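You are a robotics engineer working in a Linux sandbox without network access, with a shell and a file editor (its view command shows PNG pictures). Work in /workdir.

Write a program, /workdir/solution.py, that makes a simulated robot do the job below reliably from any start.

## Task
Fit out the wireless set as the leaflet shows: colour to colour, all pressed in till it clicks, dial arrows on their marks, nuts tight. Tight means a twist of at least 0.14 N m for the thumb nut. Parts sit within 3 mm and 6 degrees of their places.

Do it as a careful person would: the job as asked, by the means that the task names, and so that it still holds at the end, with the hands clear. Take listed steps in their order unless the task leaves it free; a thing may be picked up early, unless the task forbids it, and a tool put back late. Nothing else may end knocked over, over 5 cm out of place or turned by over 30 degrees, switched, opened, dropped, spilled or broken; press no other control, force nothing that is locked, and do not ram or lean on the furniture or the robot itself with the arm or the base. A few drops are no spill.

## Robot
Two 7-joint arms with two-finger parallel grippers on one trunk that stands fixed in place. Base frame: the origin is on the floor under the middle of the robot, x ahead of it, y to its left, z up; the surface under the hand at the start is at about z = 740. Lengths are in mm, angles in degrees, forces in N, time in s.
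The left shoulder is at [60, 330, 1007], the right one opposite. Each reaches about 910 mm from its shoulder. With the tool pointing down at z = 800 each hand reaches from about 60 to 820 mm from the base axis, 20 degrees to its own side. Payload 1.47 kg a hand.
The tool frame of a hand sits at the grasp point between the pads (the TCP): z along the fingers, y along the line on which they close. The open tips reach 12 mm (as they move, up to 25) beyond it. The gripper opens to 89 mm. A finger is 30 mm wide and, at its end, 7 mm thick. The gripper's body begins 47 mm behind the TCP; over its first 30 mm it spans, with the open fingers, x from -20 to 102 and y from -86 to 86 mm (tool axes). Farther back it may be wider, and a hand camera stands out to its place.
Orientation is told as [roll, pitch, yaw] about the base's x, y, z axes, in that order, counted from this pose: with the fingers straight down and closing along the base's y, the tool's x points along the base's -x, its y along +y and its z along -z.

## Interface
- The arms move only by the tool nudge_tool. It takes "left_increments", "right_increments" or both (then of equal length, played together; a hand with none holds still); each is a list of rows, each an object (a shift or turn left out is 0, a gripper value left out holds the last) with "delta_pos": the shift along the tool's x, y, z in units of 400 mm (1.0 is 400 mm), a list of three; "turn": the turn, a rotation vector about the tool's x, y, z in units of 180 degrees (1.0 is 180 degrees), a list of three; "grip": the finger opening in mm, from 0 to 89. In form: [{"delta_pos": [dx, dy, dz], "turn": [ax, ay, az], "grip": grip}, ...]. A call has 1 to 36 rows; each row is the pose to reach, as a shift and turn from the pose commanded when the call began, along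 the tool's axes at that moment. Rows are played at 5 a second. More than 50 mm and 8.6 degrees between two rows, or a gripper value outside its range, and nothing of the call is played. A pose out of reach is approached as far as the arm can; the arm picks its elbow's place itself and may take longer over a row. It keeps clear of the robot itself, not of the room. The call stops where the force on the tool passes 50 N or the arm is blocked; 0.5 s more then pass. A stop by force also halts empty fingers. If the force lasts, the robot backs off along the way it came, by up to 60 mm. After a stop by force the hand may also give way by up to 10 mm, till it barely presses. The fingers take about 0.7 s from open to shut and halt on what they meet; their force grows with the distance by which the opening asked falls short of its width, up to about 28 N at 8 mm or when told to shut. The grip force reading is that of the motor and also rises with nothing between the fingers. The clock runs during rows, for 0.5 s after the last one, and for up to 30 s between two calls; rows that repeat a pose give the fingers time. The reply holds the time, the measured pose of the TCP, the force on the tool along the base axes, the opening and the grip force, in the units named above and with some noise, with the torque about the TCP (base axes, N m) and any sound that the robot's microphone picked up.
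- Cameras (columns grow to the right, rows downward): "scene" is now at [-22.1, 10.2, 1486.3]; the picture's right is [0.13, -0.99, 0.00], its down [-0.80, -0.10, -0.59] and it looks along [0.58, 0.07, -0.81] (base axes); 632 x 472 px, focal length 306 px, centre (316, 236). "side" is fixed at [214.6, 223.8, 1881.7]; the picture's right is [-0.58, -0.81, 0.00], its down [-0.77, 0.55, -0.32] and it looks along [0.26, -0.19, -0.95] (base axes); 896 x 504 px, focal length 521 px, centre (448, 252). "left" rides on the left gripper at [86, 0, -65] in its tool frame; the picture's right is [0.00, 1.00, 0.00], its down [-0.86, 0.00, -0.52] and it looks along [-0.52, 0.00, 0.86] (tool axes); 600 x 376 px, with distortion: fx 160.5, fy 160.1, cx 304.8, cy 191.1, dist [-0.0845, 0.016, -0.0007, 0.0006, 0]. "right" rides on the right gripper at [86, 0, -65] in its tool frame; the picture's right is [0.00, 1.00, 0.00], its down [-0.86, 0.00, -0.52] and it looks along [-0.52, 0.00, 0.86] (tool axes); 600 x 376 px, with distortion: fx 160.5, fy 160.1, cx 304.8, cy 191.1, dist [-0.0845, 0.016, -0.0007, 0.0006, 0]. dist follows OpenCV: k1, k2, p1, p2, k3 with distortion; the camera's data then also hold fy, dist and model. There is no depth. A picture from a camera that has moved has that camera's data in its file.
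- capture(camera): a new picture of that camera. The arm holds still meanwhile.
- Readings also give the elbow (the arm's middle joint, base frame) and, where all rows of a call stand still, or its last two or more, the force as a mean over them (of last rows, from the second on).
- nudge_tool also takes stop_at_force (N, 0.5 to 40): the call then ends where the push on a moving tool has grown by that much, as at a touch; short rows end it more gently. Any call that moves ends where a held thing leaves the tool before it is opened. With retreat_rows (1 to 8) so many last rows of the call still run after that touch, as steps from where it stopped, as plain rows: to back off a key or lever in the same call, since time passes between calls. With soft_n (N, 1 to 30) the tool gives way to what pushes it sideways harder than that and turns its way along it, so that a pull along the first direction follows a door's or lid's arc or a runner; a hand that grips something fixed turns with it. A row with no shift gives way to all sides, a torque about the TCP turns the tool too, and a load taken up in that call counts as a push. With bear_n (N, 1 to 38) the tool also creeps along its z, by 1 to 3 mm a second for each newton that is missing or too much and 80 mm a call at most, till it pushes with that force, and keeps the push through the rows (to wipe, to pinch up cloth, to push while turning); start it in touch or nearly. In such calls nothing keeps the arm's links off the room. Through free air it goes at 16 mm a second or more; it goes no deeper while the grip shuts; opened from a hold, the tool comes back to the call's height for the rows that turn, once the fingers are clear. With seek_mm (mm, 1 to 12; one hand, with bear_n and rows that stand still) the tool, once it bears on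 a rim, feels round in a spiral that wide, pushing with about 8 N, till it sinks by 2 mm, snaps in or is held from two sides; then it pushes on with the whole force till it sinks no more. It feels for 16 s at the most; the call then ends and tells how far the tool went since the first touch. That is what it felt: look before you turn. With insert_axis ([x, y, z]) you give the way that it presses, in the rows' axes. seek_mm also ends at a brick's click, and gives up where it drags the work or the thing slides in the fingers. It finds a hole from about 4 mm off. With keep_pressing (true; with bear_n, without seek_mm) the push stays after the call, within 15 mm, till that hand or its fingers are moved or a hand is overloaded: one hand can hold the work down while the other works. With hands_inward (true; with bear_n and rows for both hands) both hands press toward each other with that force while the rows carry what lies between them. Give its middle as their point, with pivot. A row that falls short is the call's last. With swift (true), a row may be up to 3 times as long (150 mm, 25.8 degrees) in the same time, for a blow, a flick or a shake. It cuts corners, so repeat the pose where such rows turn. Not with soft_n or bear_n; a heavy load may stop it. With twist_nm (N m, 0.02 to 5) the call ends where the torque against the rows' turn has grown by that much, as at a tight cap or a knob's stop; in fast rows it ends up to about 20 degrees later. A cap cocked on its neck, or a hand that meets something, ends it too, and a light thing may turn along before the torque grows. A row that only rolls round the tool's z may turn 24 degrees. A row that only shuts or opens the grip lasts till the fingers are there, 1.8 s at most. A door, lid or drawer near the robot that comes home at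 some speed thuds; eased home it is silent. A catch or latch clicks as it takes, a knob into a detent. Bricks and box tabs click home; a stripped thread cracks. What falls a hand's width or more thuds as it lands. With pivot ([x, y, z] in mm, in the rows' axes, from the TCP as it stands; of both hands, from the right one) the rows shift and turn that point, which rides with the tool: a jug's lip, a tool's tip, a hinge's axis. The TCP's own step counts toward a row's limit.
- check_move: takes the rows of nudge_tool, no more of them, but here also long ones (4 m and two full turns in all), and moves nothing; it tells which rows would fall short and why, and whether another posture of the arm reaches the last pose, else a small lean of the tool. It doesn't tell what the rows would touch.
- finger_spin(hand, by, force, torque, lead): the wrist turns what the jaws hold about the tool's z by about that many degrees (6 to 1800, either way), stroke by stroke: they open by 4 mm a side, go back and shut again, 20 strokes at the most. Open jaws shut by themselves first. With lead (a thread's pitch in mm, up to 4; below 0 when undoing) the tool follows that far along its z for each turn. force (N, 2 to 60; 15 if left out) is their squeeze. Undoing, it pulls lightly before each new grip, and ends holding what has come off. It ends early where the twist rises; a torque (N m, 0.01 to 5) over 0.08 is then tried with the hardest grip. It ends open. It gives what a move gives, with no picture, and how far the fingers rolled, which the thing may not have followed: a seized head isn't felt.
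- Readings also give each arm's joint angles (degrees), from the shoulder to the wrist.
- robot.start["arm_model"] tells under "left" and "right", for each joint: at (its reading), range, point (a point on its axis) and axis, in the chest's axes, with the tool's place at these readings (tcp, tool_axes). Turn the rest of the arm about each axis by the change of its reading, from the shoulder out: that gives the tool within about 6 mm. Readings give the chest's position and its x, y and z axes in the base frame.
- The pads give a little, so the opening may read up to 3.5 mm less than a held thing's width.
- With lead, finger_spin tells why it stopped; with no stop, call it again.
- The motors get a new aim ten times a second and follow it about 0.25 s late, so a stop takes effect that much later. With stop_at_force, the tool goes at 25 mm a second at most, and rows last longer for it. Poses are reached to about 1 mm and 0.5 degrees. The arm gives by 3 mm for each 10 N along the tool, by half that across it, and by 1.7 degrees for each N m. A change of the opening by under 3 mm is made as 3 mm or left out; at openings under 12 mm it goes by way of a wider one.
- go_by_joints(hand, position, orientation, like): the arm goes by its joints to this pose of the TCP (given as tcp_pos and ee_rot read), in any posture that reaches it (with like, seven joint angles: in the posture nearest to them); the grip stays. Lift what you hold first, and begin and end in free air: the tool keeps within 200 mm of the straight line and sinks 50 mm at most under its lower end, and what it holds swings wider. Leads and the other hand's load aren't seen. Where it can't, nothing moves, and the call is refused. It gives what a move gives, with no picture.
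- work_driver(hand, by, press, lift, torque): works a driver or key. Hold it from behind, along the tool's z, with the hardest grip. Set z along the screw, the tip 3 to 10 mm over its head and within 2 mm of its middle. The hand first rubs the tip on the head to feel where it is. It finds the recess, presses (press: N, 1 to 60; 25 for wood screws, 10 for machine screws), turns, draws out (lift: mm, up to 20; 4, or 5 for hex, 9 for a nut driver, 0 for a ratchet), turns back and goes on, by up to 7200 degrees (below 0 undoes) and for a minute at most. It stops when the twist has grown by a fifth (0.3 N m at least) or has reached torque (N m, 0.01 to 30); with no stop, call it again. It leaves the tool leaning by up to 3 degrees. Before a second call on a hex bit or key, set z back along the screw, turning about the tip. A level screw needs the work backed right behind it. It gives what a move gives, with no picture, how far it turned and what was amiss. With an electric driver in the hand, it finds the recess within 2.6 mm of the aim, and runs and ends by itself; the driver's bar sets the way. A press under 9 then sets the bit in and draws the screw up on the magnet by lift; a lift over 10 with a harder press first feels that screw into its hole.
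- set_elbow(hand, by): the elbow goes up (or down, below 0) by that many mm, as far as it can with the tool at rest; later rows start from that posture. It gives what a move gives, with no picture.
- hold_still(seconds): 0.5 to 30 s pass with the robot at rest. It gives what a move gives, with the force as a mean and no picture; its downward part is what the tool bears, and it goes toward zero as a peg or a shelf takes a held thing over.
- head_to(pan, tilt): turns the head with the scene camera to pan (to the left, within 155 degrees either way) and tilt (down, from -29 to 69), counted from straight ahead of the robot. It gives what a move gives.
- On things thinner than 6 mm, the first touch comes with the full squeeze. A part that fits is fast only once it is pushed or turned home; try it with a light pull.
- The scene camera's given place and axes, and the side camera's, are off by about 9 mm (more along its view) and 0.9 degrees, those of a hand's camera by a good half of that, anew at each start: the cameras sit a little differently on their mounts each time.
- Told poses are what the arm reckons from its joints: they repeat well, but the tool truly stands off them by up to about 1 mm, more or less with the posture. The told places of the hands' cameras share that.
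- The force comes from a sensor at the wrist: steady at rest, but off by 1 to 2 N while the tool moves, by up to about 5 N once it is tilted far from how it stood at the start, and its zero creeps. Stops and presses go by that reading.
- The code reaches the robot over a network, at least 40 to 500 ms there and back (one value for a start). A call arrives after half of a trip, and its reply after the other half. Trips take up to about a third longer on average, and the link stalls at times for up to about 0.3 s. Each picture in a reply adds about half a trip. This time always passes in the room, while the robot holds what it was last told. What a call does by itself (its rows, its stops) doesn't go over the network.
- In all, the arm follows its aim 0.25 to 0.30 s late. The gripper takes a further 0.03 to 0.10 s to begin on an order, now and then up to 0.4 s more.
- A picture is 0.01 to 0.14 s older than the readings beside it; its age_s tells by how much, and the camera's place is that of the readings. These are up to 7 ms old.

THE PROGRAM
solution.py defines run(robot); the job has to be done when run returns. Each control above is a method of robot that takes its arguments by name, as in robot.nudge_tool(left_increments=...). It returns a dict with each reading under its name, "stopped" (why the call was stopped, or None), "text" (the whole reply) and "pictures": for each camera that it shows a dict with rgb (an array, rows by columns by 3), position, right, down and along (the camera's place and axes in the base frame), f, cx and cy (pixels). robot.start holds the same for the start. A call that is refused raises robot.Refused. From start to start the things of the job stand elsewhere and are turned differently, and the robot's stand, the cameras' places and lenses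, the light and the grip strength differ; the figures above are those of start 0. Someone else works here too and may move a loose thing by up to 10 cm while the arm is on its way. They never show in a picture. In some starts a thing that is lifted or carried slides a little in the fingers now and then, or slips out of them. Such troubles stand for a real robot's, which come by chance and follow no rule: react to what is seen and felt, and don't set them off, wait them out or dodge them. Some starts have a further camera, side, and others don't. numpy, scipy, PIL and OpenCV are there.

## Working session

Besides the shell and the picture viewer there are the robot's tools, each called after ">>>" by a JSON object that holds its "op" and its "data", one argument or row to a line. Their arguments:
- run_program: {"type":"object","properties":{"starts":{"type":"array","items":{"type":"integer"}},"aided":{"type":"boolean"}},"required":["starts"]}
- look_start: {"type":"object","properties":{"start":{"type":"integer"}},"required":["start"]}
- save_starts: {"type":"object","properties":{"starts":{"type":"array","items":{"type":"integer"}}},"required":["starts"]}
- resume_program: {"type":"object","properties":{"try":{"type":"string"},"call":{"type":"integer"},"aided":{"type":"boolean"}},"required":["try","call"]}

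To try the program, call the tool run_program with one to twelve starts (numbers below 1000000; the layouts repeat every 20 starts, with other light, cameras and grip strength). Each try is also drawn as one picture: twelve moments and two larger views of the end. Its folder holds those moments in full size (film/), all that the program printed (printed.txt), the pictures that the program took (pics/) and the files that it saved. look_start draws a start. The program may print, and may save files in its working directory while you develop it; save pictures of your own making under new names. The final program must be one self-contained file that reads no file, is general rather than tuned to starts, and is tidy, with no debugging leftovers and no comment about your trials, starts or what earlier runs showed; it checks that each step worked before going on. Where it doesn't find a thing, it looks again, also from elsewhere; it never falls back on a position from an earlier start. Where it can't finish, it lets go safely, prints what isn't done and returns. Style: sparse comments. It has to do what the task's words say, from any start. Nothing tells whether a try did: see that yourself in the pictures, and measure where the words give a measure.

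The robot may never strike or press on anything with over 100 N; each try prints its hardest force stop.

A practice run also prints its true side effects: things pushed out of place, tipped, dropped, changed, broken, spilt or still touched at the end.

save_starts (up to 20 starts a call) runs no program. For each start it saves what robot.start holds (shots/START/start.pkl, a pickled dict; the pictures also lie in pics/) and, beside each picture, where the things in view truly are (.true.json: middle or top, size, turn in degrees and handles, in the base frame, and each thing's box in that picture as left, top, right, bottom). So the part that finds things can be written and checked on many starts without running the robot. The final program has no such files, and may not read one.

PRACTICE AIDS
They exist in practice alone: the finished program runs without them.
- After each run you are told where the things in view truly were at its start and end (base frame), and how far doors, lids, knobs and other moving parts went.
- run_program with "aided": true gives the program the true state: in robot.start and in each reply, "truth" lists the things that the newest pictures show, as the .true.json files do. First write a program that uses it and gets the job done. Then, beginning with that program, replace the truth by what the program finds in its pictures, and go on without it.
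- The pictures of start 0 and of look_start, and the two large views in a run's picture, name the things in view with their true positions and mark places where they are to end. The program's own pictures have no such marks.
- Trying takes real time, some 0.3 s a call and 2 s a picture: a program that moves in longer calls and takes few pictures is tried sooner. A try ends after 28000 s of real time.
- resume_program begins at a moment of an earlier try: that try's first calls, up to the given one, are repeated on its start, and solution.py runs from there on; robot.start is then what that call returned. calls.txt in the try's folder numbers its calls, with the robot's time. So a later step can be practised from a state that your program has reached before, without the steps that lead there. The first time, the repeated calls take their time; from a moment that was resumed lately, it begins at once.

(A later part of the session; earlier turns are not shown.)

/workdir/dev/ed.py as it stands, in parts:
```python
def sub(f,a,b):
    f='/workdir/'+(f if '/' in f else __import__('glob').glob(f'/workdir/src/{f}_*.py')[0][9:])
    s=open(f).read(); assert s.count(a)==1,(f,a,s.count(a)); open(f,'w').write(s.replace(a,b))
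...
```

```bash
cd /workdir && cat src/m_look.py
```

```text
# ---------------------------------------------------------------- looking

PARKED, MOST_SWEEPS = (330, 440, 1130), 15
VALVE_KEY = Shape(2).block((12.7, 13.1), (-1.5, 1.5), (-35, -21), "white").block((13, 19.5), (-1.5, 1.5), (-38.5, -35.5), "white")


def eye_pose(eye, yaw, down):
    """The tool pose that brings its camera to this place, looking along the yaw and so many degrees down."""
    rot = spin(Z, yaw) @ spin(Y, np.subtract(down, 58.8)) @ TOOL_DOWN
    return pose(rot, eye - turned(rot, CAMERA[:3, 3]))


def way_out(arm, tool, width, world, length=45.0):
    """The freest straight way out of this pose for the fingers, as a shift."""
    angles = np.arange(-90, 91, 10)
    ways = spin(Y, angles) @ -Z @ tool[:3, :3].T
    frames = shifted(tool, ways[:, None] * (length * np.linspace(0.15, 1, 9) ** 2)[:, None])
    gaps = np.minimum(clearance(frames, finger_spheres(width), world), clearance(frames, BODY, world))
    merit = np.minimum(gaps, 4).min(axis=1) + np.minimum(gaps, 20).mean(axis=1) / 5 + ways[:, 2] - np.abs(angles) / 150
    return length * ways[np.argmax(merit - np.minimum(arm.reach(frames[:, -1], Solids())[0], 50) / 10)]


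def stiff(shift, turn, rot=np.eye(3)):
    """A stiffness for refine, from how far a pose may be off along and about the axes of rot."""
    axes = np.kron(np.eye(2), rot)
    return axes @ np.diag(4 / np.square(np.r_[np.broadcast_to(shift, 3), np.broadcast_to(turn, 3)])) @ axes.T


def corrected(view, seen, true):
    """The view, moved so that what it showed at one frame lies at the other."""
    view = copy(view)
    view.told = true @ inverse(seen) @ view.told
    return view


def unseen_side(views, place):
    return 0.7 * Z - unit(sum((unit(view.eye - place) for view in views), 0 * Z) * (1, 1, 0))


def key_spin(kind, frame, views, cover, turns):
    """For each turn, how plainly the views show a valve's key there."""
    views = [corrected(view, shifted(frame, seen[:3, 3] - frame[:3, 3]), frame) for view in views
             for seen in refine(kind.shape, frame[None], [view], (2, 1.5, 1), cover, stiff(1.0, 0.2))]
    frames, cover = frame @ pose(spin(Z, turns)), cover + kind.shape.solids.grown(-1).moved(frame)
    return np.sqrt(edge_score(VALVE_KEY, frames, views, cover) * skin_score(VALVE_KEY, frames, views, cover))


def arrow_spin(kind, frame, views, cover, turns):
    """For each turn, how well the views' pictures of a dial's top match its arrow."""
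    arrow = cv2.fillPoly(np.zeros((233, 233), np.uint8), [np.int32(np.multiply(ARROW, 8) + 116)], 1)
    arrow = cv2.GaussianBlur(arrow.astype(np.float32), (0, 0), 6)[::4, ::4]
    face, total, weight = level_grid(pose(), 14.5, 14.5, 11, 0.5), np.zeros(len(turns)), 0.05
    within = (np.linalg.norm(face[..., :2], axis=-1) < 14.5).astype(np.float32)
    for view in views:
        facing = dot(unit(view.eye - frame[:3, 3]), frame[:3, 2])
        if facing > 0.35 and view.shows(carry(frame, face[within > 0][::20]), cover).mean() > 0.85:
            plans = (view.sample(view.project(level_grid(frame @ pose(spin(Z, turn)), 17.5, 17.5, 11, 0.5))).mean(axis=-1) for turn in turns)
            trust = (facing * 150 / np.linalg.norm(view.eye - frame[:3, 3])) ** 2
            total += trust * np.nan_to_num([cv2.matchTemplate(plan, arrow, cv2.TM_CCOEFF_NORMED, mask=within).max() for plan in plans], posinf=0)
            weight += trust
    return np.maximum(total / weight, 0) ** 2 * 0.6


def best_spin(kind, frame, views, cover, span=180):
    """The frame spun about its axis to where the arrow or key shows, and how plainly it shows."""
    turns = np.arange(-span, span, 1.0)
    scores = (key_spin if kind.sort == "valve" else arrow_spin)(kind, frame, views, cover, turns)
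    return frame @ pose(spin(Z, turns[ndimage.gaussian_filter1d(scores, 2, mode="wrap").argmax()])), scores.max()


class Lookout:
    """Keeps track of where things are, and moves the arms among them."""

    def __init__(self, robot):
        state = dict(robot.start, clicks=0)
        self.arms = [Arm(robot, hand, state) for hand in HANDS]
        self.parts = [Part(seat.kind) for seat in leaflet()]
        self.room, self.planner, self.ghosts, self.sweeps = None, None, [], 0

    def other(self, arm):
        return self.arms[arm is self.arms[0]]

    def loose(self):
        return [part for part in self.parts if not part.seat]

    def world(self, arm):
        things = self.planner.world() if self.planner else box((200, 1500), (-1500, 1500), (0, 1010))
        return things + self.other(arm).solids()

    def cover(self, part):
        """What may hide the part from a camera."""
        return self.planner.world(part).grown(-0.7).near(part.frame[:3, 3], 200)

    def go(self, arm, tool, then=None, stages=9):
        """Travel to the tool pose, in a posture that also suits the pose that is to follow."""
        world = self.world(arm)
        first, (q,) = arm.reach((tool if then is None else then)[None], world, arm.q, 2.5)
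        second, (q,) = arm.reach(tool[None], world, q, 1.25, 6.0)
        if np.isinf(first + second):
            raise Trouble("out of reach")
        arm.travel(q, tool, world, self.room.inside if arm.load else None, stages)

    def park(self, arm):
        tools = pose(spin(Z, np.arange(0, 360, 30)) @ TOOL_DOWN, np.multiply(PARKED, (1, arm.side, 1)))
        for _ in range(3):
            with suppress(Trouble):
                if np.linalg.norm((arm.tool - tools[0])[:3, 3]) > 20:
                    self.go(arm, tools[arm.reach(tools, Solids(), arm.q, cling=3.0)[0].argmin()])
                return
            arm.nudge(shifted(arm.aim, way_out(arm, arm.tool, arm.width, self.world(arm), 60)), stop_at_force=6, step=5)
        raise Trouble(f"the {arm.hand} arm is hemmed in")

    def use(self, arm):
        """Have the other arm keep out of this one's way."""
        if not self.other(arm).load:
            self.park(self.other(arm))

    def peek(self, arm, tool, room=0.0):
        """A picture from this pose, raised till the hand has so much room; none if the arm can't get there."""
        with suppress(Trouble):
            if arm.load:
                return []
            self.use(arm)
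            if arm.width < 85:
                arm.grip(89)
            tools = shifted(tool, np.outer(np.arange(0, 150, 5), Z))
            self.go(arm, tools[np.argmax(clearance(tools, arm.spheres(), self.planner.world()) > room)], stages=3)
            return [arm.capture()]
        return []

    def overview(self):
        """Views from high above, and the case's frame as they show it."""
        views = []
        for x, apart, yaw, down in ((314, 330, 0, 59), (560, 340, 180, 79), (480, 250, 180, 85), (640, 420, 180, 70)):
            for arm in self.arms:
                with suppress(Trouble):
                    self.go(arm, eye_pose([x, 70 + arm.side * apart, 1160], yaw, down))
                    views.append(arm.capture())
            if len(views) >= 4:
                case, likeness = spot_case(views)
                if likeness > 0.24 - 0.01 * len(views):
                    return views, case
        raise Trouble("the set was not found")

    def view_panel(self, case):
        views = []
        for arm in self.arms:
            for yaw, down in ((-100, 60), (-140, 85), (180, 50), (130, 85), (90, 75)):
                eye = case[:3, 3] + (-20, 80 * arm.side, PANEL) - 195 * spin(Z, arm.side * yaw) @ spin(Y, down) @ X
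                views += self.peek(arm, eye_pose(np.minimum(eye, (self.room.far - 45, 1e4, 1e4)), arm.side * yaw, down), 38)
        return views

    def tune_cameras(self, case):
        """Calibrate the hands' cameras on the panel; gives the case's frame."""
        views, guesses, cameras = [], [case], [arm.camera for arm in self.arms]
        for _ in range(2):
            views += self.view_panel(guesses[0])
            with suppress(Trouble):
                guesses = [spot_case(views)[0], case]
                case = tune(views, guesses, cameras)
                for camera in cameras:
                    balance(views, case, camera)
                return case
        raise Trouble("the panel was not recognised")

    def survey(self):
        """Find the set and the parts; look closer at what is doubtful, and again for what is missing."""
        views, case = self.overview()
        room = self.room = Room(case)
        room.extras = box((0, 1500), (-1500, 1500), (0, 865))
        self.planner = Planner(room, self.arms, self.parts)
        room.case = self.tune_cameras(case)
        room.trays = np.array([find_tray(views, room.case, end) for end in (-1, 1)])
        low = self.sweep()
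        room.measure(views + low)
        room.measure_back(views + low, Solids())
        self.find(self.parts, low)
        room.measure_back(views + low, union(part.solids for part in self.parts))
        for tries in range(3):
            for part in self.parts:
                if part.frame is not None and part.score < part.kind.sure * (1.15 if tries == 0 and "cream" in part.kind.name else 0.95):
                    with suppress(Trouble):
                        self.inspect(part)
            if tries == 2 or all(part.frame is not None for part in self.parts):
                break
            self.review()
        found = [part for part in self.parts if part.frame is not None]
        room.measure_back(views + low, union(part.solids for part in found))
        room.holders = union(HOLDERS[part.kind.name].moved(levelled(part.kind, part.frame)) for part in found
                             if part.kind.name in HOLDERS and room.level(part.frame[:3, 3]) == TRAY)

    def sweep(self):
        """Low views all over the table, from other places each time."""
        (_, right, _), (far, left, _) = self.room.spread()
        ahead, aside, down = ((0, 0, 74), (-40, 70, 88), (20, -60, 58))[self.sweeps % 3]
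        self.sweeps += 1
        xs, ys = far + ahead - np.array([50, 150, 250, 350]), np.linspace(left + 30, right - 30, 6) + aside
        lanes = [(self.arms[0], ys[2::-1]), (self.arms[1], ys[3:])]
        return [view for arm, own in lanes for lane, y in enumerate(own) for x in xs[::(-1) ** lane]
                for view in self.peek(arm, eye_pose([x, y, 898 + down], 180, down), 10)]

    def find(self, parts, views, near=None, ghosts=()):
        """Look for these parts in the views, all over the table or about a place, but not where the ghosts are."""
        room = self.room
        low, high = np.array([room.near, room.right, 0]), np.array([room.far + 70, room.left, PANEL + 1 if self.sweeps > 1 else TRAY + 1])
        if near is not None:
            low, high = np.maximum(low, near - 170), np.r_[np.minimum(high, near + 170)[:2], PANEL + 1]
        for part in parts:
            part.frame = None
        if parts and views and np.all(high - low > 40):
            find_parts(parts, [part for part in self.parts if part not in parts] + list(ghosts), views, room, low, high)

    def look(self, place, size, count, without=(), wanted=(), downs=(35, 52, 70), distances=(90, 125, 170)):
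        """Pictures of a place from several sides, the first ones from about the wanted directions."""
        yaw, down, distance, aside, lower = np.array(list(itertools.product(range(0, 360, 30), downs, distances, (-35, 0, 35), (0, 15)))).T
        rays, arms = spin(Z, yaw) @ spin(Y, down) @ X, [arm for arm in self.arms if not arm.load]
        eyes = place - rays * (distance + size)[:, None]
        tools, spheres = eye_pose(eyes, yaw + aside, down + lower), np.r_[finger_spheres(89)[np.r_[0:8, 34:46]], BODY]
        points, holder = place + np.r_[circle(5) * 0.6, [0.4 * Z]] * size, union(arm.solids() for arm in self.arms if arm.load)
        cover = self.planner.world(*without).grown(-0.7) + union(gripper_solids(arm.width).moved(arm.tool) for arm in self.arms if arm.load)
        cost = distance / 40 + np.abs(aside) / 50 + 8 * cover.near(place, 200).hide(*np.broadcast_arrays(points, eyes[:, None])).mean(axis=1)
        tips = carry(tools, spheres[:8, :3])
        cost[(clearance(tools, spheres, self.planner.world() + holder.grown(10) + TRUNK) < 15) | np.any(tips[..., 2] < self.room.level(tips) + 40, axis=1)] = np.inf
        views, wanted = [], list(wanted)
        for _ in range(count + 4):
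            total = cost + (angle_between(-rays, wanted[len(views)]) / 12 if len(views) < len(wanted) else 0)
            best = np.argsort(total)[:200]
            costs = np.array([arm.reach(tools[best], self.room.walls() + holder, arm.q)[0] + total[best]
                              + 2 * (bool(views) and arm.camera is not views[-1].camera) for arm in arms])
            if np.isinf(costs.min()):
                break
            pick = best[costs.min(axis=0).argmin()]
            new = self.peek(arms[costs.min(axis=1).argmin()], tools[pick])
            cost += (9 if new else 2) * np.maximum(1 - angle_between(rays, rays[pick]) / 100, 0) ** 2
            cost[pick], views = np.inf, views + new
            if len(views) == count:
                break
        return views

    def size_up(self, part, views):
        """Fit the part afresh near where it was taken to be; gives whether it is there."""
        kind, place = part.kind, part.frame[:3, 3]
        cover, ground = self.cover(part), self.planner.ground(part).near(place, 90)
        if not views:
            return False
        fits = [polish(kind, part.frame[None], views, cover, ground)]
        if fits[0][1] < kind.sure or kind.sort in ("nut", "knob", "dial", "plug"):
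            patch = kind.patches[0]
            fits.append(fit_at(kind, patch, carry(fits[0][0], patch.anchors).mean(axis=0), views, cover, ground))
        frame, part.score = max(fits, key=lambda fit: fit[1])
        there = part.score > kind.sure * max(0.6, 0.8 - 0.05 * part.troubles)
        if there:
            part.frame = frame
        return there

    def inspect(self, part):
        """Make sure of the poses of the part and its neighbours from close by; gives the views."""
        kind, place, axis = part.kind, part.frame[:3, 3], part.frame[:3, 2]
        ends = [axis + 0.6 * Z, 0.6 * Z - axis] if kind.name == "knob" and abs(axis[2]) < 0.6 else []
        views = self.look(place, kind.size, 3, without=[part], wanted=ends)
        there = self.size_up(part, views)
        if 0.5 * kind.sure < part.score < 0.9 * kind.sure:
            views += self.look(place, kind.size, 2, without=[part], wanted=[unseen_side(views, place)])
            there = self.size_up(part, views)
        if not there:
            self.lose(part)
            self.seek_near(part, place)
            raise Trouble(f"the {kind.name} was not where it had been seen")
        for other in self.loose():
            if other is not part and other.solids.distance(place) < kind.size + 35 and not self.size_up(other, views):
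                frame = other.frame
                self.find([other], views, place)
                other.frame = other.frame if other.frame is not None and other.score > other.kind.sure else frame
        return views

    def find_key(self, part, views):
        """Spin the part's frame to its arrow or key; gives whether that was seen."""
        kind, place = part.kind, part.frame[:3, 3]
        if part.frame[2, 2] < (0.97 if kind.sort == "valve" else 0.3):
            return False
        for _ in range(3):
            frame, plainness = best_spin(kind, part.frame, views, self.cover(part))
            if plainness > 0.3:
                break
            views += self.look(place, kind.size, 1, without=[part], wanted=[unseen_side(views, place)])
        else:
            return False
        if kind.sort == "valve":
            views += self.look(carry(frame, [(17, 0, -32)])[0], 10, 1, without=[part], wanted=[frame[:3, 0] + 0.7 * Z])
            frame = best_spin(kind, frame, views, self.cover(part), 25)[0]
        part.frame = frame
        return True

    def lose(self, part):
        self.ghosts.append(Part(part.kind, part.frame))
        part.frame = None

    def seek_near(self, part, place):
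        place = place * (1, 1, 0) + (self.room.level(place) + 15) * Z
        self.find([part], self.look(place, 70, 4, downs=(55, 75), distances=(130, 160)), place)

    def follow_case(self, views, start=None, reaches=(5, 3, 2)):
        """The case's frame as these views show it, if they do."""
        cover = union(part.solids for part in self.parts).grown(1).moved(inverse(self.room.case))
        case, agreeing = calibrate(views, self.room.case if start is None else start, (), reaches, cover)
        return (case, True) if agreeing.sum() > 25 and agreeing.mean() > 0.5 else (self.room.case, False)

    def review(self):
        """Sweep the table again: follow the case, check the loose parts and look for the missing ones."""
        views, room = self.sweep(), self.room
        close = best_views(views, room.case[:3, 3] + PANEL * Z, Solids(), 6)
        case, seen = self.follow_case(close)
        if not seen:
            case = self.follow_case(close, spot_case(close)[0], (12, 8, 5, 3, 2))[0]
        for part in self.parts:
            if part.seat:
                part.frame = case @ inverse(room.case) @ part.frame
        room.case = case
        lost = [part for part in self.loose() if part.frame is None or not self.size_up(part, best_views(views, part.frame[:3, 3], self.cover(part), 6))]
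        self.find(lost, views, ghosts=self.ghosts)
        self.ghosts = []

    def locate(self, kind):
        """The loose part of this kind that was seen best; sweeps the table for it if need be."""
        for tries in range(4):
            seen = [part for part in self.loose() if part.kind is kind and part.frame is not None]
            if seen:
                return max(seen, key=lambda part: part.score - part.troubles / 10)
            if tries < 3 and self.sweeps < MOST_SWEEPS:
                self.review()
        return None
```

```bash
cd /workdir && cat src/j_arm.py
```

```text
# ---------------------------------------------------------------- the arms

CAMERA = pose(np.array([[0, 1, 0], [-0.8551, 0, -0.5184], [-0.5184, 0, 0.8551]]).T, [86, 0, -65])
BODY = np.array([(x, y, -63, 17) for x in (-6, 6) for y in (-33, 0, 33)]
                + [(0, -20, -105, 33), (0, 20, -105, 33), (0, 0, -145, 46), (0, 0, -200, 47), (0, 0, -255, 50), (92, 0, -74, 19), (62, 0, -105, 18)], float)
LIMB = np.array([np.eye(7)[a] * (1 - share) + np.eye(7)[b] * share
                 for a, b, share in ((4, 3, 0), (4, 3, 0.25), (4, 3, 0.5), (4, 3, 0.75), (4, 3, 1), (2, 0, 0.1), (2, 0, 0.5))])
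LIMB_RADII = np.array([70, 62, 62, 62, 68, 62, 62.0])
TRUNK = post(75, 700, 1070, 60, 330) + post(75, 700, 1070, 60, -330) + post(60, 700, 1560, -30, 0) + box((-300, 160), (-700, 700), (0, 745))


def finger_spheres(width):
    """Centres and radii of spheres that fill both fingers; the first eight are the tips' corners."""
    finger = [(x, y, 0, 0) for x in (-15, 15) for y in (0, 7)] + [(x, 3.5, 3.5, 3.5) for x in (-11.5, -4, 4, 11.5)]
    finger += [(x, 4.5, back, 4.5) for x in (-10.5, 0, 10.5) for back in (12, 22, 33)]
    finger += [(x, 8.5, back, 8.5) for x in (-5, 5) for back in (48, 61)] + [(0, 19, 62, 10), (0, 31, 72, 11)]
    return np.array([(x, side * (width / 2 + y), tip_reach(width) - back, r) for x, y, back, r in finger for side in (-1, 1)])


FINGERS = np.array([finger_spheres(width) for width in range(90)])


def clearance(frames, spheres, world):
    return np.min(world.distance(carry(frames, spheres[..., :3])) - spheres[..., 3], axis=-1)


def balls(centres, radii):
    return Solids(pose(pos=centres), np.outer(radii, (0.95, 0.95, 0.9)), np.ones(len(radii)))


class Arm:
    def __init__(self, robot, hand, state):
        self.robot, self.hand, self.state, self.camera = robot, hand, state, Camera()
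        self.kin = Kinematics(robot.start["arm_model"][hand], pose(np.array(state["chest axes"]).T, state["chest position"]))
        self.side = np.sign(self.kin.shoulder[1])
        self.aim, self.stopped, self.trail = self.tool, None, []
        self.load, self.hold, self.grasp = None, None, None

    @property
    def tool(self):
        return pose(from_angles(self.state[f"{self.hand}_ee_rot"]), self.state[f"{self.hand}_tcp_pos"])

    @property
    def q(self):
        return np.array(self.state[f"{self.hand}_joint angles"], float)

    @property
    def width(self):
        return self.state[f"{self.hand}_grip_width"]

    @property
    def clicks(self):
        return self.state["clicks"]

    def call(self, control, **arguments):
        try:
            reply = getattr(self.robot, control)(**arguments)
        except self.robot.Refused as refusal:
            raise Trouble(f"{control} was refused: {refusal}") from None
        self.state.update({key: value for key, value in reply.items() if key.startswith(HANDS)})
        self.listen(reply)
        self.stopped = reply["stopped"]
        if self.load:
            self.load.frame = self.tool @ self.hold

    def listen(self, reply):
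        self.state["clicks"] += any(line.startswith("heard") and ("snap" in line or "click" in line) for line in reply["text"].splitlines())

    def capture(self):
        reply = self.robot.capture(camera=self.hand)
        self.listen(reply)
        return View(self.camera, reply["pictures"][self.hand], self.tool, self.width)

    def rows(self, targets, grip=None, step=30.0):
        """Rows that lead from the commanded pose through the targets."""
        frames = [self.aim]
        for target in targets:
            start, way = frames[-1], untwist(inverse(frames[-1]) @ target)
            count = int(max(1, np.ceil(np.linalg.norm(way[:3]) / step), np.ceil(np.linalg.norm(way[3:]) / min(8, step))))
            frames += [between(start, target, (k + 1) / count) for k in range(count)]
        if len(frames) > 37:
            return self.rows(targets, grip, step * 1.1)
        ways = [untwist(inverse(self.aim) @ frame) for frame in frames[1:]]
        extra = {} if grip is None else {"grip": float(np.clip(grip, 0, 89))}
        return [{"delta_pos": (way[:3] / 400).tolist(), "turn": (way[3:] / 180).tolist(), **extra} for way in ways]

    def arrive(self, target):
        miss = untwist(inverse(target) @ self.tool)
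        there = not self.stopped and np.linalg.norm(miss[:3]) < 1.6 and np.linalg.norm(miss[3:]) < 1
        self.aim = target if there else self.tool
        return there

    def nudge(self, *targets, grip=None, step=30.0, **options):
        """Move in straight lines; gives whether the tool got there."""
        self.call("nudge_tool", **{f"{self.hand}_increments": self.rows(targets, grip, step)}, **options)
        return self.arrive(targets[-1])

    def move(self, *targets, grip=None, step=10.0):
        """Move through free air, and make up for a miss."""
        if not (self.nudge(*targets, grip=grip, step=step) or self.stopped):
            self.nudge(targets[-1], step=step)
        if self.stopped:
            raise Trouble(f"the {self.hand} hand was stopped: {self.stopped}")

    def bear(self, force, seek):
        """Feel downward for a hole and push into it."""
        down = (-self.aim[2, :3]).tolist()
        self.call("nudge_tool", **{f"{self.hand}_increments": self.rows([self.aim] * 3)}, bear_n=force, seek_mm=seek, insert_axis=down)
        self.aim = self.tool

    def push(self, depth, force):
        """Press straight down till the force has grown by so much, and ease off."""
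        deep = shifted(self.aim, -depth * Z)
        self.nudge(deep, stop_at_force=force, step=1.35)
        if not self.stopped:
            self.aim = deep
            self.nudge(self.tool, step=5)

    def grip(self, width):
        self.call("nudge_tool", **{f"{self.hand}_increments": [{"grip": float(np.clip(width, 0, 89))}]})

    def spheres(self):
        load = [] if self.load is None else [np.pad(carry(self.hold, self.load.kind.shape.skin[::5, :3]), ((0, 0), (0, 1)), constant_values=3)]
        return np.concatenate([finger_spheres(self.width)[np.r_[0:8, 34:46]], BODY] + load)

    def solids(self):
        limb = balls(LIMB @ self.kin.forward(self.q)[1], LIMB_RADII)
        hand = (gripper_solids(self.width) + balls(BODY[6:, :3], BODY[6:, 3])).moved(self.tool)
        return limb + hand + (self.load.solids if self.load else Solids())

    def limb_clearance(self, places, world):
        return np.min((world + TRUNK).distance(LIMB[:5] @ places) - LIMB_RADII[:5], axis=-1)

    def reach(self, tools, world, near=None, step=10.0, cling=1.0, spare=4.0):
        """For each tool pose the cost of its best posture (infinite without one), and that posture."""
        costs, best = np.full(len(tools), np.inf), np.zeros((len(tools), 7))
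        index, q, slack = self.kin.postures(tools, step) if len(tools) else ([], None, None)
        if not len(index):
            return costs, best
        places, room = self.kin.forward(q)[1], np.minimum(q - self.kin.low, self.kin.high - q)
        cost = (np.sum((np.maximum(25 - room, 0) / 12) ** 2, axis=1) + (np.maximum(30 - slack, 0) / 16) ** 2 + (np.maximum(slack - 390, 0) / 45) ** 2
                + (np.maximum(20 - np.abs(q[:, 5]), 0) / 12) ** 2 + (np.maximum(1300 - places[:, 3, 2], 0) / 170) ** 2
                + (np.maximum(8 - np.abs(q[:, 1]), 0) / 8) ** 2 + (q[:, 2] / 80) ** 2 + np.abs(q[:, 4]) / 200)
        if near is not None:
            cost += cling * (np.max(np.abs(q - near), axis=1) / 100 + np.sum(np.abs(q - near)[:, :6], axis=1) / 300)
        order = np.lexsort((cost, index))
        order = order[(np.arange(len(order)) - np.searchsorted(index[order], index[order]) < 6) & (slack[order] > spare) & (room[order].min(axis=1) > 6)]
        order = order[self.limb_clearance(places[order], world[world.halves.max(axis=1) > 50]) > 8][::-1]
        costs[index[order]], best[index[order]] = cost[order], q[order]
        return costs, best

    def room_at(self, q, world):
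        """The tool's places in these postures, and how far the arm keeps from things and from itself."""
        tools, places = self.kin.forward(q)
        spheres = self.spheres()
        points = carry(tools, spheres[:, :3])
        own = np.linalg.norm(points[:, :, None] - (LIMB[3:] @ places)[:, None], axis=-1) - LIMB_RADII[3:]
        hand = np.minimum((world + TRUNK).distance(points), own.min(axis=-1) + 20) - spheres[:, 3]
        return tools[:, :3, 3], np.minimum(hand.min(axis=-1), self.limb_clearance(places, world))

    def way_cost(self, a, b, world, bounds):
        """What it costs to turn the joints evenly from a to b: more for passing near things, infinite for coming too near."""
        turn = np.abs(b - a).max()
        points, gap = self.room_at(np.linspace(a, b, int(turn / 4) + 3), world)
        gone = np.linspace(0, 1, len(gap)) * (np.linalg.norm(points[-1] - points[0]) + turn)
        need, wish = (np.minimum(most, np.minimum(gap[0] + rate * gone, gap[-1] + rate * gone[::-1]) - 3) for most, rate in ((16, 0.1), (45, 0.25)))
        outside = 0 if bounds is None else np.sum(~bounds(points) & (np.minimum(gone, gone[::-1]) > 70))
        return turn + 40 + np.maximum(wish - gap, 0).sum() + 30 * outside if np.all(gap >= need) else np.inf

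    def stations(self, start, goal, world, spare):
        """Postures by which a way may pass: above its ends, high over the table, where the arm came by, and so many at random."""
        dice, found = np.random.default_rng(spare), []
        for q, tool in zip((start, goal), self.kin.forward([start, goal])[0]):
            inward = unit((np.array([480, self.side * 100, 0]) - tool[:3, 3]) * (1, 1, 0))
            lifts = shifted(tool, np.array([(up * Z + aside * inward) for up in (0, 50, 110, 190, 280) for aside in (0, 60, 140)])[1:])
            found += [self.reach(lifts, world, q, 4.0, 3.0)]
        high = pose(spin(Z, np.arange(0, 360, 45))[:, None] @ TOOL_DOWN, [(430, self.side * y, 1080) for y in (0, 180, 360)])
        found += [self.reach(high.reshape(-1, 4, 4), world, (start + goal) / 2)]
        anywhere = np.linspace(start, goal, spare) + dice.normal(0, 25, (spare, 7))
        anywhere = anywhere[(self.kin.margin(anywhere) > 8) & np.all(self.kin.forward(anywhere)[0][:, (0, 2), 3] > (230, 900), axis=1)]
        postures = np.concatenate([q[np.isfinite(cost)] for cost, q in found] + [anywhere])
        points, gap = self.room_at(postures, world)
        return [*postures[(gap > 20) & (points[:, 2] < 1250)], *self.trail[-8:]]

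    def find_way(self, goal, world, bounds):
        """The postures along the cheapest clear way to the goal; a stretch is checked only once a way needs it."""
        start = self.q
        if self.way_cost(start, goal, world, bounds) < np.abs(goal - start).max() + 80:
            return [goal]
        for spare in (0, 400):
            nodes = [start, goal, *self.stations(start, goal, world, spare)]
            costs, known = np.abs(np.array(nodes)[:, None] - nodes).max(axis=-1) + 40, set()
            while len(known) < 200 + spare:
                before, way = dijkstra(costs, indices=1, return_predecessors=True)[1], [0]
                while way[-1] not in (1, -9999):
                    way.append(before[way[-1]])
                if way[-1] != 1:
                    break
                unknown = [pair for pair in zip(way, way[1:]) if pair not in known]
                if not unknown:
                    return [nodes[k] for k in way[1:]]
                for a, b in sorted(unknown, key=min):
                    costs[a, b] = costs[b, a] = self.way_cost(nodes[a], nodes[b], world, bounds)
                    known.add((a, b))
                    if np.isinf(costs[a, b]):
                        break
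        raise Trouble("no clear way")

    def astray(self, q):
        """Whether the arm is far from this posture; the first and third joints may stand in for each other."""
        off = self.q - q
        return np.abs(np.r_[off[[1, 3, 4, 5, 6]], off[0] + off[2], off[0] / 3]).max() > 15

    def swing(self, q, tool):
        """Go by the joints, in stages short enough to keep near straight lines."""
        path, turn = self.kin.forward(np.linspace(self.q, q, 11))[0], np.abs(q - self.q).max()
        points = path[:, :3, 3]
        bulge = np.linalg.norm(points - np.linspace(points[0], points[-1], 11), axis=1).max()
        if bulge < 140 and points[:, 2].min() > points[[0, -1], 2].min() - 30:
            with suppress(Trouble):
                self.call("go_by_joints", hand=self.hand, position=tool[:3, 3].tolist(), orientation=to_angles(tool[:3, :3]), like=q.tolist())
                return self.arrive(tool)
        if turn < 30:
            return self.nudge(*path[2:-1:2], tool, step=20)
        half = (self.q + q) / 2
        self.swing(half, path[5])
        if not (self.stopped or self.astray(half)):
            self.swing(q, tool)

    def travel(self, q, tool, world, bounds, stages):
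        """Follow a clear way of at most so many stages to the tool pose, planning anew where the arm strays from it."""
        for _ in range(3):
            way = self.find_way(q, world, bounds)
            if len(way) > stages:
                raise Trouble("the way is too winding")
            for via in way:
                self.trail.append(self.q)
                self.swing(via, tool if via is q else self.kin.forward(via)[0])
                if self.stopped:
                    raise Trouble(f"the {self.hand} arm was stopped: {self.stopped}")
                if self.astray(via):
                    break
            if np.abs(untwist(inverse(tool) @ self.tool)).max() < 5:
                return
        raise Trouble(f"the {self.hand} arm did not get there")
```

```bash
cd /workdir && cat src/k_grasp.py; cat dev/t65.py; cat dev/wrap.py dev/trace.py; cat mk.sh fakeall.sh all35.sh
```

```text
# ---------------------------------------------------------------- grasps

def stretch_of(low, high):
    """Contact points along a part's axis, and the length that each stands for."""
    count = max(3, round((high - low) / 2))
    return np.outer(low + (np.arange(count) + 0.5) / count * (high - low), Z), (high - low) / count


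def annulus(inner, outer, step):
    points = level_grid(pose(), outer, outer, 0, step).reshape(-1, 3)
    radii = np.linalg.norm(points, axis=1)
    return points[(radii >= inner) & (radii <= outer)][:, (0, 2, 1)], step ** 2 / 8


def grips_of(name):
    """Where the pads can take a part: the turn that brings y onto the closing line, the width, the contact, and a cost."""
    across, endwise, sideways = np.eye(3), spin(X, 90), spin(Z, 90)
    if name == "link":
        return [(across, 16, (np.array([(x, 0, z) for x in range(-44, 45, 4) for z in (-1.5, 0, 1.5)]), 1.6), 0)]
    if name.endswith("coil"):
        radius, (line, length) = COIL_RADII[name.split()[0]], stretch_of(-9, 9)
        return [(sideways, 19, annulus(15, radius - 1, 4), 0)] + [(spin(X, turn), 2 * radius, (line[:, ::-1], length), 0.8 + abs(turn) / 40)
                                                                  for turn in (0, -22, 22, -44, 44)]
    if name.endswith("valve"):
        widest = 31 if name.startswith("orange") else 20
        return [(across, 43.5, (stretch_of(widest - 5, widest + 5)[0], 2.8), 0), (across, 26, stretch_of(-47, -21), 3)]
    if name.endswith("plug"):
        return [(across, 14, stretch_of(-7, 17), 0), (endwise, 37.7, annulus(0, 3, 1.5), 2)]
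    return {"nut": [(across, 21.7, stretch_of(-3.3, 7.5), 0), (across, 14, stretch_of(-7.5, -3.3), 0), (endwise, 15, annulus(2.5, 7, 2), 1)],
            "cartridge": [(across, 12.2, stretch_of(-27, 27), 0)],
            "knob": [(across, 24, stretch_of(-11.3, 10.6), 0), (endwise, 22.8, annulus(3, 11, 3), 1)],
            "dial": [(across, 34.4, stretch_of(-7, 10.3), 0), (across, 61.6, (stretch_of(-11.3, -9.8)[0], 1.5), 2)]}[name]


def grip_risk(tools, fingers, world, place):
    """What it costs that the hand comes near things in these poses; over 50 where it would touch them."""
    close = world.near(place, 135)
    flat = (np.abs(close.frames[:, 2, 2]) > 0.999) & (close.halves[:, 0] > 50) & (close.frames[:, 2, 3] + close.halves[:, 2] < place[2])
    low, near, body = clearance(tools, fingers[:, :16], close[flat]), np.zeros(len(tools)), np.zeros(len(tools))
    up = low > -3
    low[up] = clearance(tools[up], fingers[up], close[flat])
    near[up] = np.minimum(clearance(tools[up], fingers[up], close[~flat]), 4 + low[up])
    body[up] = clearance(tools[up], BODY, (world + TRUNK).near(place, 330))
    touch = np.maximum(0.7 - np.minimum(low, near), 0) + np.maximum(3 - body, 0)
    return np.maximum(2 - low, 0) / 2 + (np.maximum(5 - near, 0) / 3) ** 2 + (np.maximum(15 - body, 0) / 10) ** 2 + 50 * (touch > 0)


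def pad_cost(across, deep, length):
    """For contact points so far across and behind the finger tips: how much of each the pads cover, and what that grip costs."""
    contact = np.clip(np.minimum(15 - np.abs(across), np.minimum(deep, 37 - deep)), 0, 5) / 5 * length
    total = contact.sum(axis=-1) + 1e-6
    return contact, 1.5 * np.log(np.maximum(1, 14 / total)) + np.abs(dot(contact, across)) / total / 20


class Grasps:
    """The tool poses in which a kind of part can be held, in the part's frame; each stands for all its copies about z."""
    GAP = 3.0

    def __init__(self, kind):
        self.copies = pose(spin(Z, np.arange(0, 360, 15 if kind.round else 180)))
        grips, rows = grips_of(kind.name), []
        for way, ((turn, width, (points, length), extra), lean) in enumerate(itertools.product(grips, range(0, 360, 15))):
            rot, fingers, found = spin(Y, lean) @ TOOL_DOWN, finger_spheres(width), []
            across, deep = points @ rot[:, 0], points @ rot[:, 2]
            middle = points.mean(axis=0) * (width != 37.7) @ rot[:, 0]
            for aside, depth in itertools.product(np.arange(-40, 41, 4), (2.5, 3.5, 5, 7, 9, 12, 16, 21, 28)):
                contact, cost = pad_cost(across - middle - aside, deep.min() + depth - deep, length)
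                if contact.sum() > 0.9:
                    origin = rot @ (middle + aside, 0, deep.min() + depth - tip_reach(width))
                    centre = turn @ (contact @ points) / contact.sum()
                    cost += extra + np.linalg.norm(centre) / 50 + abs(depth - 16) / 100
                    found.append((cost, pose(turn @ rot, turn @ origin), width, way, centre))
            gaps_left = clearance(np.array([row[1] for row in found]), np.r_[fingers, BODY[:6]], kind.shape.solids) if found else []
            found = sorted((row for row, gap in zip(found, gaps_left) if gap > -0.7), key=lambda row: row[0])
            rows += found[:3] + found[3::1 + len(found) // 28]
        self.cost, self.frames, self.width, self.way, self.centre = (np.array(column) for column in zip(*rows))
        self.fingers = np.array([np.r_[finger_spheres(width)[:8], finger_spheres(width + 2 * self.GAP)] for width in self.width])
        self.leaders = np.unique(self.way, return_index=True)[1]
        self.way = np.searchsorted(self.way[self.leaders], self.way)

    def frame(self, index):
        copy, k = np.divmod(index, len(self.frames))
        return self.copies[copy] @ self.frames[k]

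    def judge(self, frame, world, arms, steepest=95.0, ease=60.0):
        """The cost of each grasp [arm, copy, grasp] with the part at this frame, tilts costing more the less the ease."""
        tools = (frame @ self.copies)[:, None] @ self.frames[self.leaders]
        tilt, place = angle_between(tools[..., :3, 2], -Z), frame[:3, 3]
        world, ways = world.near(place, 700), np.full((len(arms),) + tilt.shape, np.inf)
        free = tilt <= steepest
        free[free] = clearance(tools[free], BODY, (world + TRUNK).near(place, 330)) > -15
        for k, arm in enumerate(arms):
            ways[k][free] = arm.reach(shifted(tools[free], 45 * Z), world, spare=12)[0] + (tilt[free] / ease) ** 2
        cost = ways[:, :, self.way] + self.cost
        copy, k = np.nonzero(np.isfinite(cost).any(axis=0))
        risk = grip_risk((frame @ self.copies)[copy] @ self.frames[k], self.fingers[k], world, place)
        cost[:, copy, k] += np.where(risk < 50, risk, np.inf)
        return cost

    def apart(self, first, second):
        """How far two grippers keep from each other when they hold the part by these grasps."""
        relative = inverse(self.frame(first)) @ self.frame(second)
        first, second = np.broadcast_arrays(first % len(self.frames), second % len(self.frames))
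        gap = np.full(len(relative), -1.0)
        for width in np.unique(self.width[first]):
            pick = (self.width[first] == width) & (relative[:, 2, 2] < 0.3)
            hand = gripper_solids(width) + gripper_solids(width + 10)[1:] + balls(BODY[6:, :3], BODY[6:, 3])
            gap[pick] = clearance(relative[pick], self.fingers[second[pick], :24], hand[:9])
            pick &= gap > 1.5
            gap[pick] = np.minimum(clearance(relative[pick], self.fingers[second[pick]], hand), clearance(relative[pick], BODY, hand) / 3)
        return gap

    def hand_over(self, taking, giving, dice):
        """The cheapest pair of grasps, out of these two tables of costs, in which two hands can hold the part at once."""
        options = []
        for table in (taking, giving):
            ranks = (table + dice.uniform(0, 0.3, table.shape)).argsort(axis=0).argsort(axis=0)
            options.append(np.flatnonzero(np.isfinite(table) & (ranks < 4)))
        if not (len(options[0]) and len(options[1])):
            return np.inf, None, None
        first, second = (dice.choice(option, 6000) for option in options)
        for sweep in range(5):
            gap = self.apart(first, second)
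            cost = np.where(gap > 1.8, taking.flat[first] + giving.flat[second] + (np.maximum(6 - gap, 0) / 3) ** 2, np.inf)
            best = cost.min(), first[cost.argmin()], second[cost.argmin()]
            if np.isinf(best[0]):
                break
            first, second = np.broadcast_arrays(*((options[0], best[2]) if sweep % 2 else (best[1], options[1])))
        return best


exec(open('dev/t35.py').read().split('for n in map')[0])
for arg in sys.argv[1:]:
    n,name=arg.split(':'); n=int(n)
    if n<20: room,found=pickle.load(open(f'ds/found{n}.pkl','rb')); r=Fake(n); state=dict(r.start); arms=[Arm(r,h,state) for h in HANDS]; parts=[Part(KINDS[k],f,s) for k,f,s in found]
    else:
        r=Run(str(n)); room=r.room; arms=arms_of(r); e=[e for e in r.named('route') if e['args'][0][1]==name and np.isinf(e['result'][1])][0]; parts=r.parts(e)
    P=Planner(room,arms,parts); seats=leaflet()
    for p,s in zip(parts,seats):
        if p.kind.name==name and not p.seat and (np.isinf(P.takings(p).min()) or not any(q.kind is p.kind for q in parts[parts.index(p)+1:])): break
        if n<20: p.frame=room.case@s.frame; p.seat=s
    t=time.process_time(); c,g=P.snatch(p); o=''
    if g:
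        T=p.frame@g.frame; w=P.world(p); o=f"{g.arm.hand} w{g.width:.0f} tool{np.round(to_angles(T[:3,:3]))} skew{90-angle_between(T[:3,1],p.frame[:3,2]):.0f} at{carry(g.frame,[tip_reach(20)*Z])[0].round()} gap{clearance(T,finger_spheres(g.width+6),w):.1f} body{clearance(T,BODY,w):.0f}"
    print(arg,p.frame[:3,3].round(),'take %.1f'%P.takings(p).min(),'snatch %.1f'%c,o,'t%.0f'%(time.process_time()-t),flush=True)


# ================================================================ DEV WRAPPER
import os, pickle, time, traceback, functools
np.set_printoptions(precision=1, suppress=True, linewidth=200)
LOG = open('log.txt', 'w'); EVENTS = []; DEPTH = [0]; STATE = {'n': 0, 't': 0, 'truth': [], 'job': None}
def log(*a): print(' ' * DEPTH[0] + ' '.join(map(str, a)), file=LOG, flush=True)
def claim(n=40):
    for k in range(n):
        try: os.close(os.open(f'/tmp/claim_{k}', os.O_CREAT | os.O_EXCL)); return k
        except FileExistsError: pass
    return 0
class Proxy:
    def __init__(s, r): s.r = r; s.start = r.start; s.Refused = r.Refused
    def __getattr__(s, name):
        def f(**kw):
            t = time.time(); STATE['n'] += 1
            if STATE['t'] > 4000: raise RuntimeError('too long')
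            try: r = getattr(s.r, name)(**kw)
            except s.r.Refused as e:
                log('REFUSED', name, str(e)[:90], *([np.round(kw['like']), 'from', np.round(STATE['q' + kw['hand']])] if 'like' in kw else [])); raise
            if r.get('truth'): STATE['truth'] = r['truth']
            if name == 'capture': return r
            STATE['t'] = r['time']; STATE.update({'q' + h: r[h + '_joint angles'] for h in HANDS})
            if 'like' in kw and np.abs(np.subtract(kw['like'], STATE['q' + kw['hand']])).max() > 8: log('STRAYED', np.round(kw['like']), np.round(STATE['q' + kw['hand']]))
            h = kw.get('hand') or ('left' if 'left_increments' in kw else 'right')
            extra = [l[:110] for l in r['text'].split('\n') if l and not l.startswith(('left_', 'right_', 'time', 'chest', 'head pan', 'stopped', 'truth')) and 'joints allow' not in l and 'camera moved' not in l]
            opts = {k: v for k, v in kw.items() if k in ('stop_at_force', 'bear_n', 'seek_mm', 'twist_nm', 'by')}
            log(f"#{STATE['n']} {name[:5]} {h[0]} t={r['time']:.0f}", np.array(r[h + '_tcp_pos']), np.round(r[h + '_ee_rot']), 'F', np.array(r[h + '_contact_force']), 'g', r[h + '_grip_width'],
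                opts or '', (r['stopped'] or '').replace('stopped in row','row').replace('; the commanded pose is now the measured one','').replace(' hand)',')')[:70], extra or '', '%.0fs' % (time.time() - t))
            return r
        return f
def fr(f):
    if f is None: return 'None'
    return f"{f[:3, 3]} z{(f[:3, 2] * 100).round().astype(int)} x{np.degrees(np.arctan2(f[1, 0], f[0, 0])):.0f}"
def truth_of(part):
    if part.frame is None: return ''
    c = [t for t in STATE['truth'] if 'centre' in t and part.kind.name in t['name']]
    if not c: return ''
    t = min(c, key=lambda t: np.linalg.norm(t['centre'] - part.frame[:3, 3]))
    return f"| T-off {np.array(t['centre']) - part.frame[:3, 3]} " + ' '.join(f'{k}={t[k]}' for k in t if k in ('turn', 'tilt', 'turn_deg', 'tilt_deg', 'yaw'))
def brief(x):
    if isinstance(x, Part): return f'<{x.kind.name} {fr(x.frame)} s={x.score:.2f} {truth_of(x)}>'
    if isinstance(x, Arm): return x.hand + (' ' + brief(x.load) if x.load else '')
    if isinstance(x, Seat): return f'seat {x.kind.name}'
    if isinstance(x, Grip): return f'grip {x.arm.hand} w{x.width:.0f} {fr(x.frame)}'
    if isinstance(x, Move): return f'move {x.cost:.1f} {[brief(g) for g in x.grips]} -> {fr(x.target)} {"SEAT" if x.seat else "REST"}'
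    if isinstance(x, View): return f'v{x.n}'
    if isinstance(x, Kind): return x.name
    if isinstance(x, np.ndarray): return fr(x) if x.shape == (4, 4) else str(x) if x.size < 5 else f'arr{x.shape}'
    if isinstance(x, (list, tuple)): return '[' + ' '.join(map(brief, x[:5])) + ']'
    if isinstance(x, float): return f'{x:.2f}'
    if isinstance(x, Solids): return ''
    return str(x)[:60]
def plain(x):
    if isinstance(x, Part): return ('part', x.kind.name, x.frame, x.score, x.seat is not None)
    if isinstance(x, Arm): return ('arm', x.hand, x.tool, x.width, x.hold, plain(x.load), x.q)
    if isinstance(x, View): return ('view', x.n)
    if isinstance(x, Seat): return ('seat', x.kind.name, x.frame)
    if isinstance(x, Kind): return ('kind', x.name)
    if isinstance(x, Grip): return ('grip', x.arm.hand, x.frame, x.width)
    if isinstance(x, Move): return ('move', x.cost, plain(x.grips), x.target, x.seat is not None)
    if isinstance(x, (list, tuple)): return [plain(y) for y in x]
    if isinstance(x, Solids): return None
    return x
def dump():
    j = STATE['job']
    if j and j.room:
        r = j.room; sol = lambda s: (s.frames, s.halves, s.rounded)
        pickle.dump(dict(events=EVENTS, views=VIEWS, cams={a.hand: (a.camera.mount, a.camera.steel) for a in j.arms},
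                         room=dict(holders=sol(r.holders), case=r.case, trays=r.trays, extras=sol(r.extras), back=sol(r.back), near=r.near, far=r.far, left=r.left, right=r.right),
                         start={k: v for k, v in j.arms[0].robot.start.items() if k != 'pictures'}), open('events.pkl', 'wb'))
def traced(owner, name, after=True):
    f = getattr(owner, name) if owner else globals()[name]
    @functools.wraps(f)
    def g(*a, **k):
        args = a[1:] if owner else a
        if owner in (Fitter, Lookout, Handler): STATE['job'] = a[0]
        before = [brief(x) for x in args]; log('>', name, *before); DEPTH[0] += 1; c = time.process_time()
        ev = dict(name=name, n0=STATE['n'], args=plain(args), parts=plain(STATE['job'].parts) if STATE['job'] else None); EVENTS.append(ev)
        try:
            r = f(*a, **k)
        except Trouble as e:
            DEPTH[0] -= 1; log('!', name, 'TROUBLE', e); ev.update(n1=STATE['n'], trouble=str(e)); dump(); raise
        DEPTH[0] -= 1; ev.update(n1=STATE['n'], after=plain(args), result=plain(r), truth=STATE['truth'])
        if after: log('<', name, '' if r is None else brief(r), *[brief(x) for x, b in zip(args, before) if brief(x) != b], 'cpu %.1f' % (time.process_time() - c))
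        if name in ('advance', 'survey'): dump()
        return r
    setattr(owner, name, g) if owner else globals().__setitem__(name, g)
VIEWS = {}
_capture = Arm.capture
def capture(self):
    v = _capture(self); v.n = STATE['n']; VIEWS[v.n] = (self.hand, v.tool, self.width)
    off = np.linalg.norm(v.told[:3, 3] - (v.tool @ CAMERA)[:3, 3])
    return v
Arm.capture = capture
_init = Trouble.__init__
def _trouble(self, *a): _init(self, *a); log('~', str(a[0])[:100]) if 'refused' not in a[0] else None
Trouble.__init__ = _trouble
for _n in TRACE_LOOK.split(): traced(Lookout, _n)
for _n in TRACE_FIT.split(): traced(Fitter, _n)
for _n in TRACE_HAND.split(): traced(Handler, _n)
traced(None, 'fit_hold')
for _n in ('route', 'put_aside', 'in_the_way'): traced(Planner, _n)
traced(None, 'best_spin')
_leaflet, _run = leaflet, run
def run(robot):
    k = claim(); log('BEGIN', k, time.strftime('%X'), os.getcwd())
    try:
        if SUBSETS:
            seats = leaflet(); seats = [seats[i] for i in SUBSETS[k % len(SUBSETS)]]
            Fitter(Proxy(robot)).fit_out(seats)
            print([(s.kind.name, s.done) for s in seats])
        else: _run(Proxy(robot))
    except Exception:
        log(traceback.format_exc()); print(traceback.format_exc()[-500:])
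    dump()
    import resource
    log('END', time.strftime('%X'), 'cpu %.0f' % time.process_time(), 'rss', resource.getrusage(resource.RUSAGE_SELF).ru_maxrss // 1024, 't', STATE['t'])


TRACE_LOOK = 'survey sweep find inspect size_up seek_near find_key review'
TRACE_HAND = 'close_on study_hold let_go hand_over lay_down recover'
TRACE_FIT = 'advance insert press_home tighten height_in set_arrow'
# mk.sh [SUBSETS expr | clean]
cd /workdir; rm -f /tmp/claim_*
cat src/*.py > solution.py
if [ "$1" != clean ]; then (cat dev/trace.py; echo "SUBSETS = ${1:-None}"; cat dev/wrap.py) >> solution.py; fi
python -c "import ast;ast.parse(open('solution.py').read())"; wc -l solution.py
export OMP_NUM_THREADS=1
cd /workdir; echo $@ | tr ' ' '\n' | xargs -P2 -I{} sh -c 'python dev/fake.py {} > /tmp/fake{}.out 2>&1'
for n in $@; do echo "$n $(tail -1 /tmp/fake$n/log.txt | cut -d' ' -f3-9) | $(cat /tmp/fake$n.out | tr '\n' ' ' | sed 's/Not done: //g' | cut -c1-300) | $(grep -h "~ \|FAKE" /tmp/fake$n/log.txt | sed 's/^ *//; s/UNREACHED.*//; s/~ //' | cut -c1-34 | sort | uniq -c | tr -s ' ' | tr '\n' ';')"; done
export OMP_NUM_THREADS=1
(python dev/t35.py 0 1 2 3 4 5 6 7 8 9 > /tmp/a.txt 2>&1 & python dev/t35.py 10 11 12 13 14 15 16 17 18 19 > /tmp/b.txt 2>&1; wait; cat /tmp/a.txt /tmp/b.txt | tr -d "'")
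```

```bash
cd /workdir && grep -n "class Part" -A32 src/i_find.py && cat dev/ed.py && python - <<'E'
exec(open('/workdir/dev/ed.py').read())
sub('k','+ 50 * (touch > 0)','+ 50 * (touch > 0) + 8 * touch')
E
export OMP_NUM_THREADS=1; python dev/t65.py "12:red plug" "0:silver valve" "14:blue valve" "9:cream coil" 2>&1 | tail
```

```text
73:class Part:
74-    kind: Kind
75-    frame: np.ndarray = None
76-    score: float = 0.0
77-    seat: "Seat" = None
78-    troubles: int = 0
79-    fell_at: np.ndarray = None
80-    missed: list = field(default_factory=list)
81-
82-    @property
83-    def solids(self):
84-        return Solids() if self.frame is None else self.kind.shape.solids.moved(self.frame)
85-
86-    def fall(self):
87-        self.frame, self.fell_at = None, self.frame[:3, 3]
88-
89-
90-def levelled(kind, frames):
91-    """Round parts spun about their axis till their y lies level."""
92-    return frames @ pose(spin(Z, np.degrees(np.arctan2(-frames[..., 2, 1], -frames[..., 2, 0])) * kind.round))
93-
94-
95-def gaps(kind, frames, ground):
96-    return ground.distance(carry(frames, kind.shape.hull)).min(axis=-1)
97-
98-
99-def settled(kind, frames, ground):
100-    """The nearest poses in which the part rests squarely."""
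101-    ups = spin(Y, np.array(kind.rests))[:, 2] @ levelled(kind, frames)[:, :3, :3].swapaxes(1, 2)
102-    frames = pose(align(ups[np.arange(len(ups)), ups[..., 2].argmax(axis=1)], Z) @ frames[:, :3, :3], frames[:, :3, 3])
103-    gap = gaps(kind, frames, ground)
104-    return shifted(frames, np.outer(np.where(np.abs(gap - kind.raised) < np.abs(gap), kind.raised, 0) - gap, Z))
105-
def sub(f,a,b):
    f='/workdir/'+(f if '/' in f else __import__('glob').glob(f'/workdir/src/{f}_*.py')[0][9:])
    s=open(f).read(); assert s.count(a)==1,(f,a,s.count(a)); open(f,'w').write(s.replace(a,b))
def cut(f,a,b,new):
    f='/workdir/'+(f if '/' in f else __import__('glob').glob(f'/workdir/src/{f}_*.py')[0][9:])
    s=open(f).read(); assert s.count(a)==1,(f,a,s.count(a)); i=s.index(a); j=s.index(b,i+1) if b else len(s); open(f,'w').write(s[:i]+new+s[j:])
12:red plug [547. 404. 747.] take inf snatch 4.3 left w34 tool[  6.  -8. -90.] skew59 at[ 2. -7.  7.] gap1.6 body10 t1
0:silver valve [590. 404. 775.] take 0.5 snatch 0.0 left w43 tool[ -1.   6. 169.] skew0 at[ 9. -0. 18.] gap9.4 body78 t2
14:blue valve [452. 342. 759.] take 0.6 snatch 0.0 left w26 tool[  -0.   -0. -135.] skew1 at[  7.  -0. -35.] gap7.6 body15 t2
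9:cream coil [ 708. -425.  750.] take 3.2 snatch 0.6 right w71 tool[-0. -0. 83.] skew-81 at[11. -1. -8.] gap7.2 body31 t1
```

```bash
cd /workdir && bash all35.sh 2>&1 | cut -c1-260
```

```text
0 19s bva l17=>r45R:12,l15>l15:1
1 12s nut l30=>r0:10; knob r60=>l15:11
2 8s rpl l1=>r0:9; ypl l46=>r0:11
3 10s cart l45>l45:9; rpl l1=>r30:10; bpl l1=>r30:9
4 9s rpl l46=>r45:11; ypl l1=>r15:9
5 8s nut l45=>r0:11; cart r45>r45:9; ypl l1=>r45:12
6 11s bva l30=>r30R:14,l15>l15:1; ova l17>l75R:10,l15>l15:2
7 9s ypl NONE,way[]; bpl NONE,way[]; cco l27>l15:13
8 11s rpl r59>r30:9
9 11s nut l0=>r0:9
10 18s rpl NONE,way[]; bva NONE,way[]
11 9s cart r45>r45:9; rpl l15=>r45:12
12 10s rpl NONE,way[]; ypl NONE,way[]; bva l30>l75R:10,l15>l15:1
13 11s nut l0=>r0:12; ypl l1=>r30:10; bpl r59>r30:9
14 8s cart r45>r45:9; rpl l29>l60:9; ypl l1=>r30:10; ova NONE,way[]
15 10s knob NONE,way[silver valve]l27>l60R:4,l75=>r15:13; ypl l29>l60:9; ova l7>l90R:11,r15>r15:2
16 9s bpl l1=>r15:9; bva l18=>r0R:9,r30>r30:3
17 9s nut l45=>r0:9; cart r45>r45:9; rpl l29>l60:9
18 15s rpl l1>l1R:10,l59>l30:8; ypl r29>r60:10
19 10s cart r45>r45:9; rpl l1=>r45:12
```

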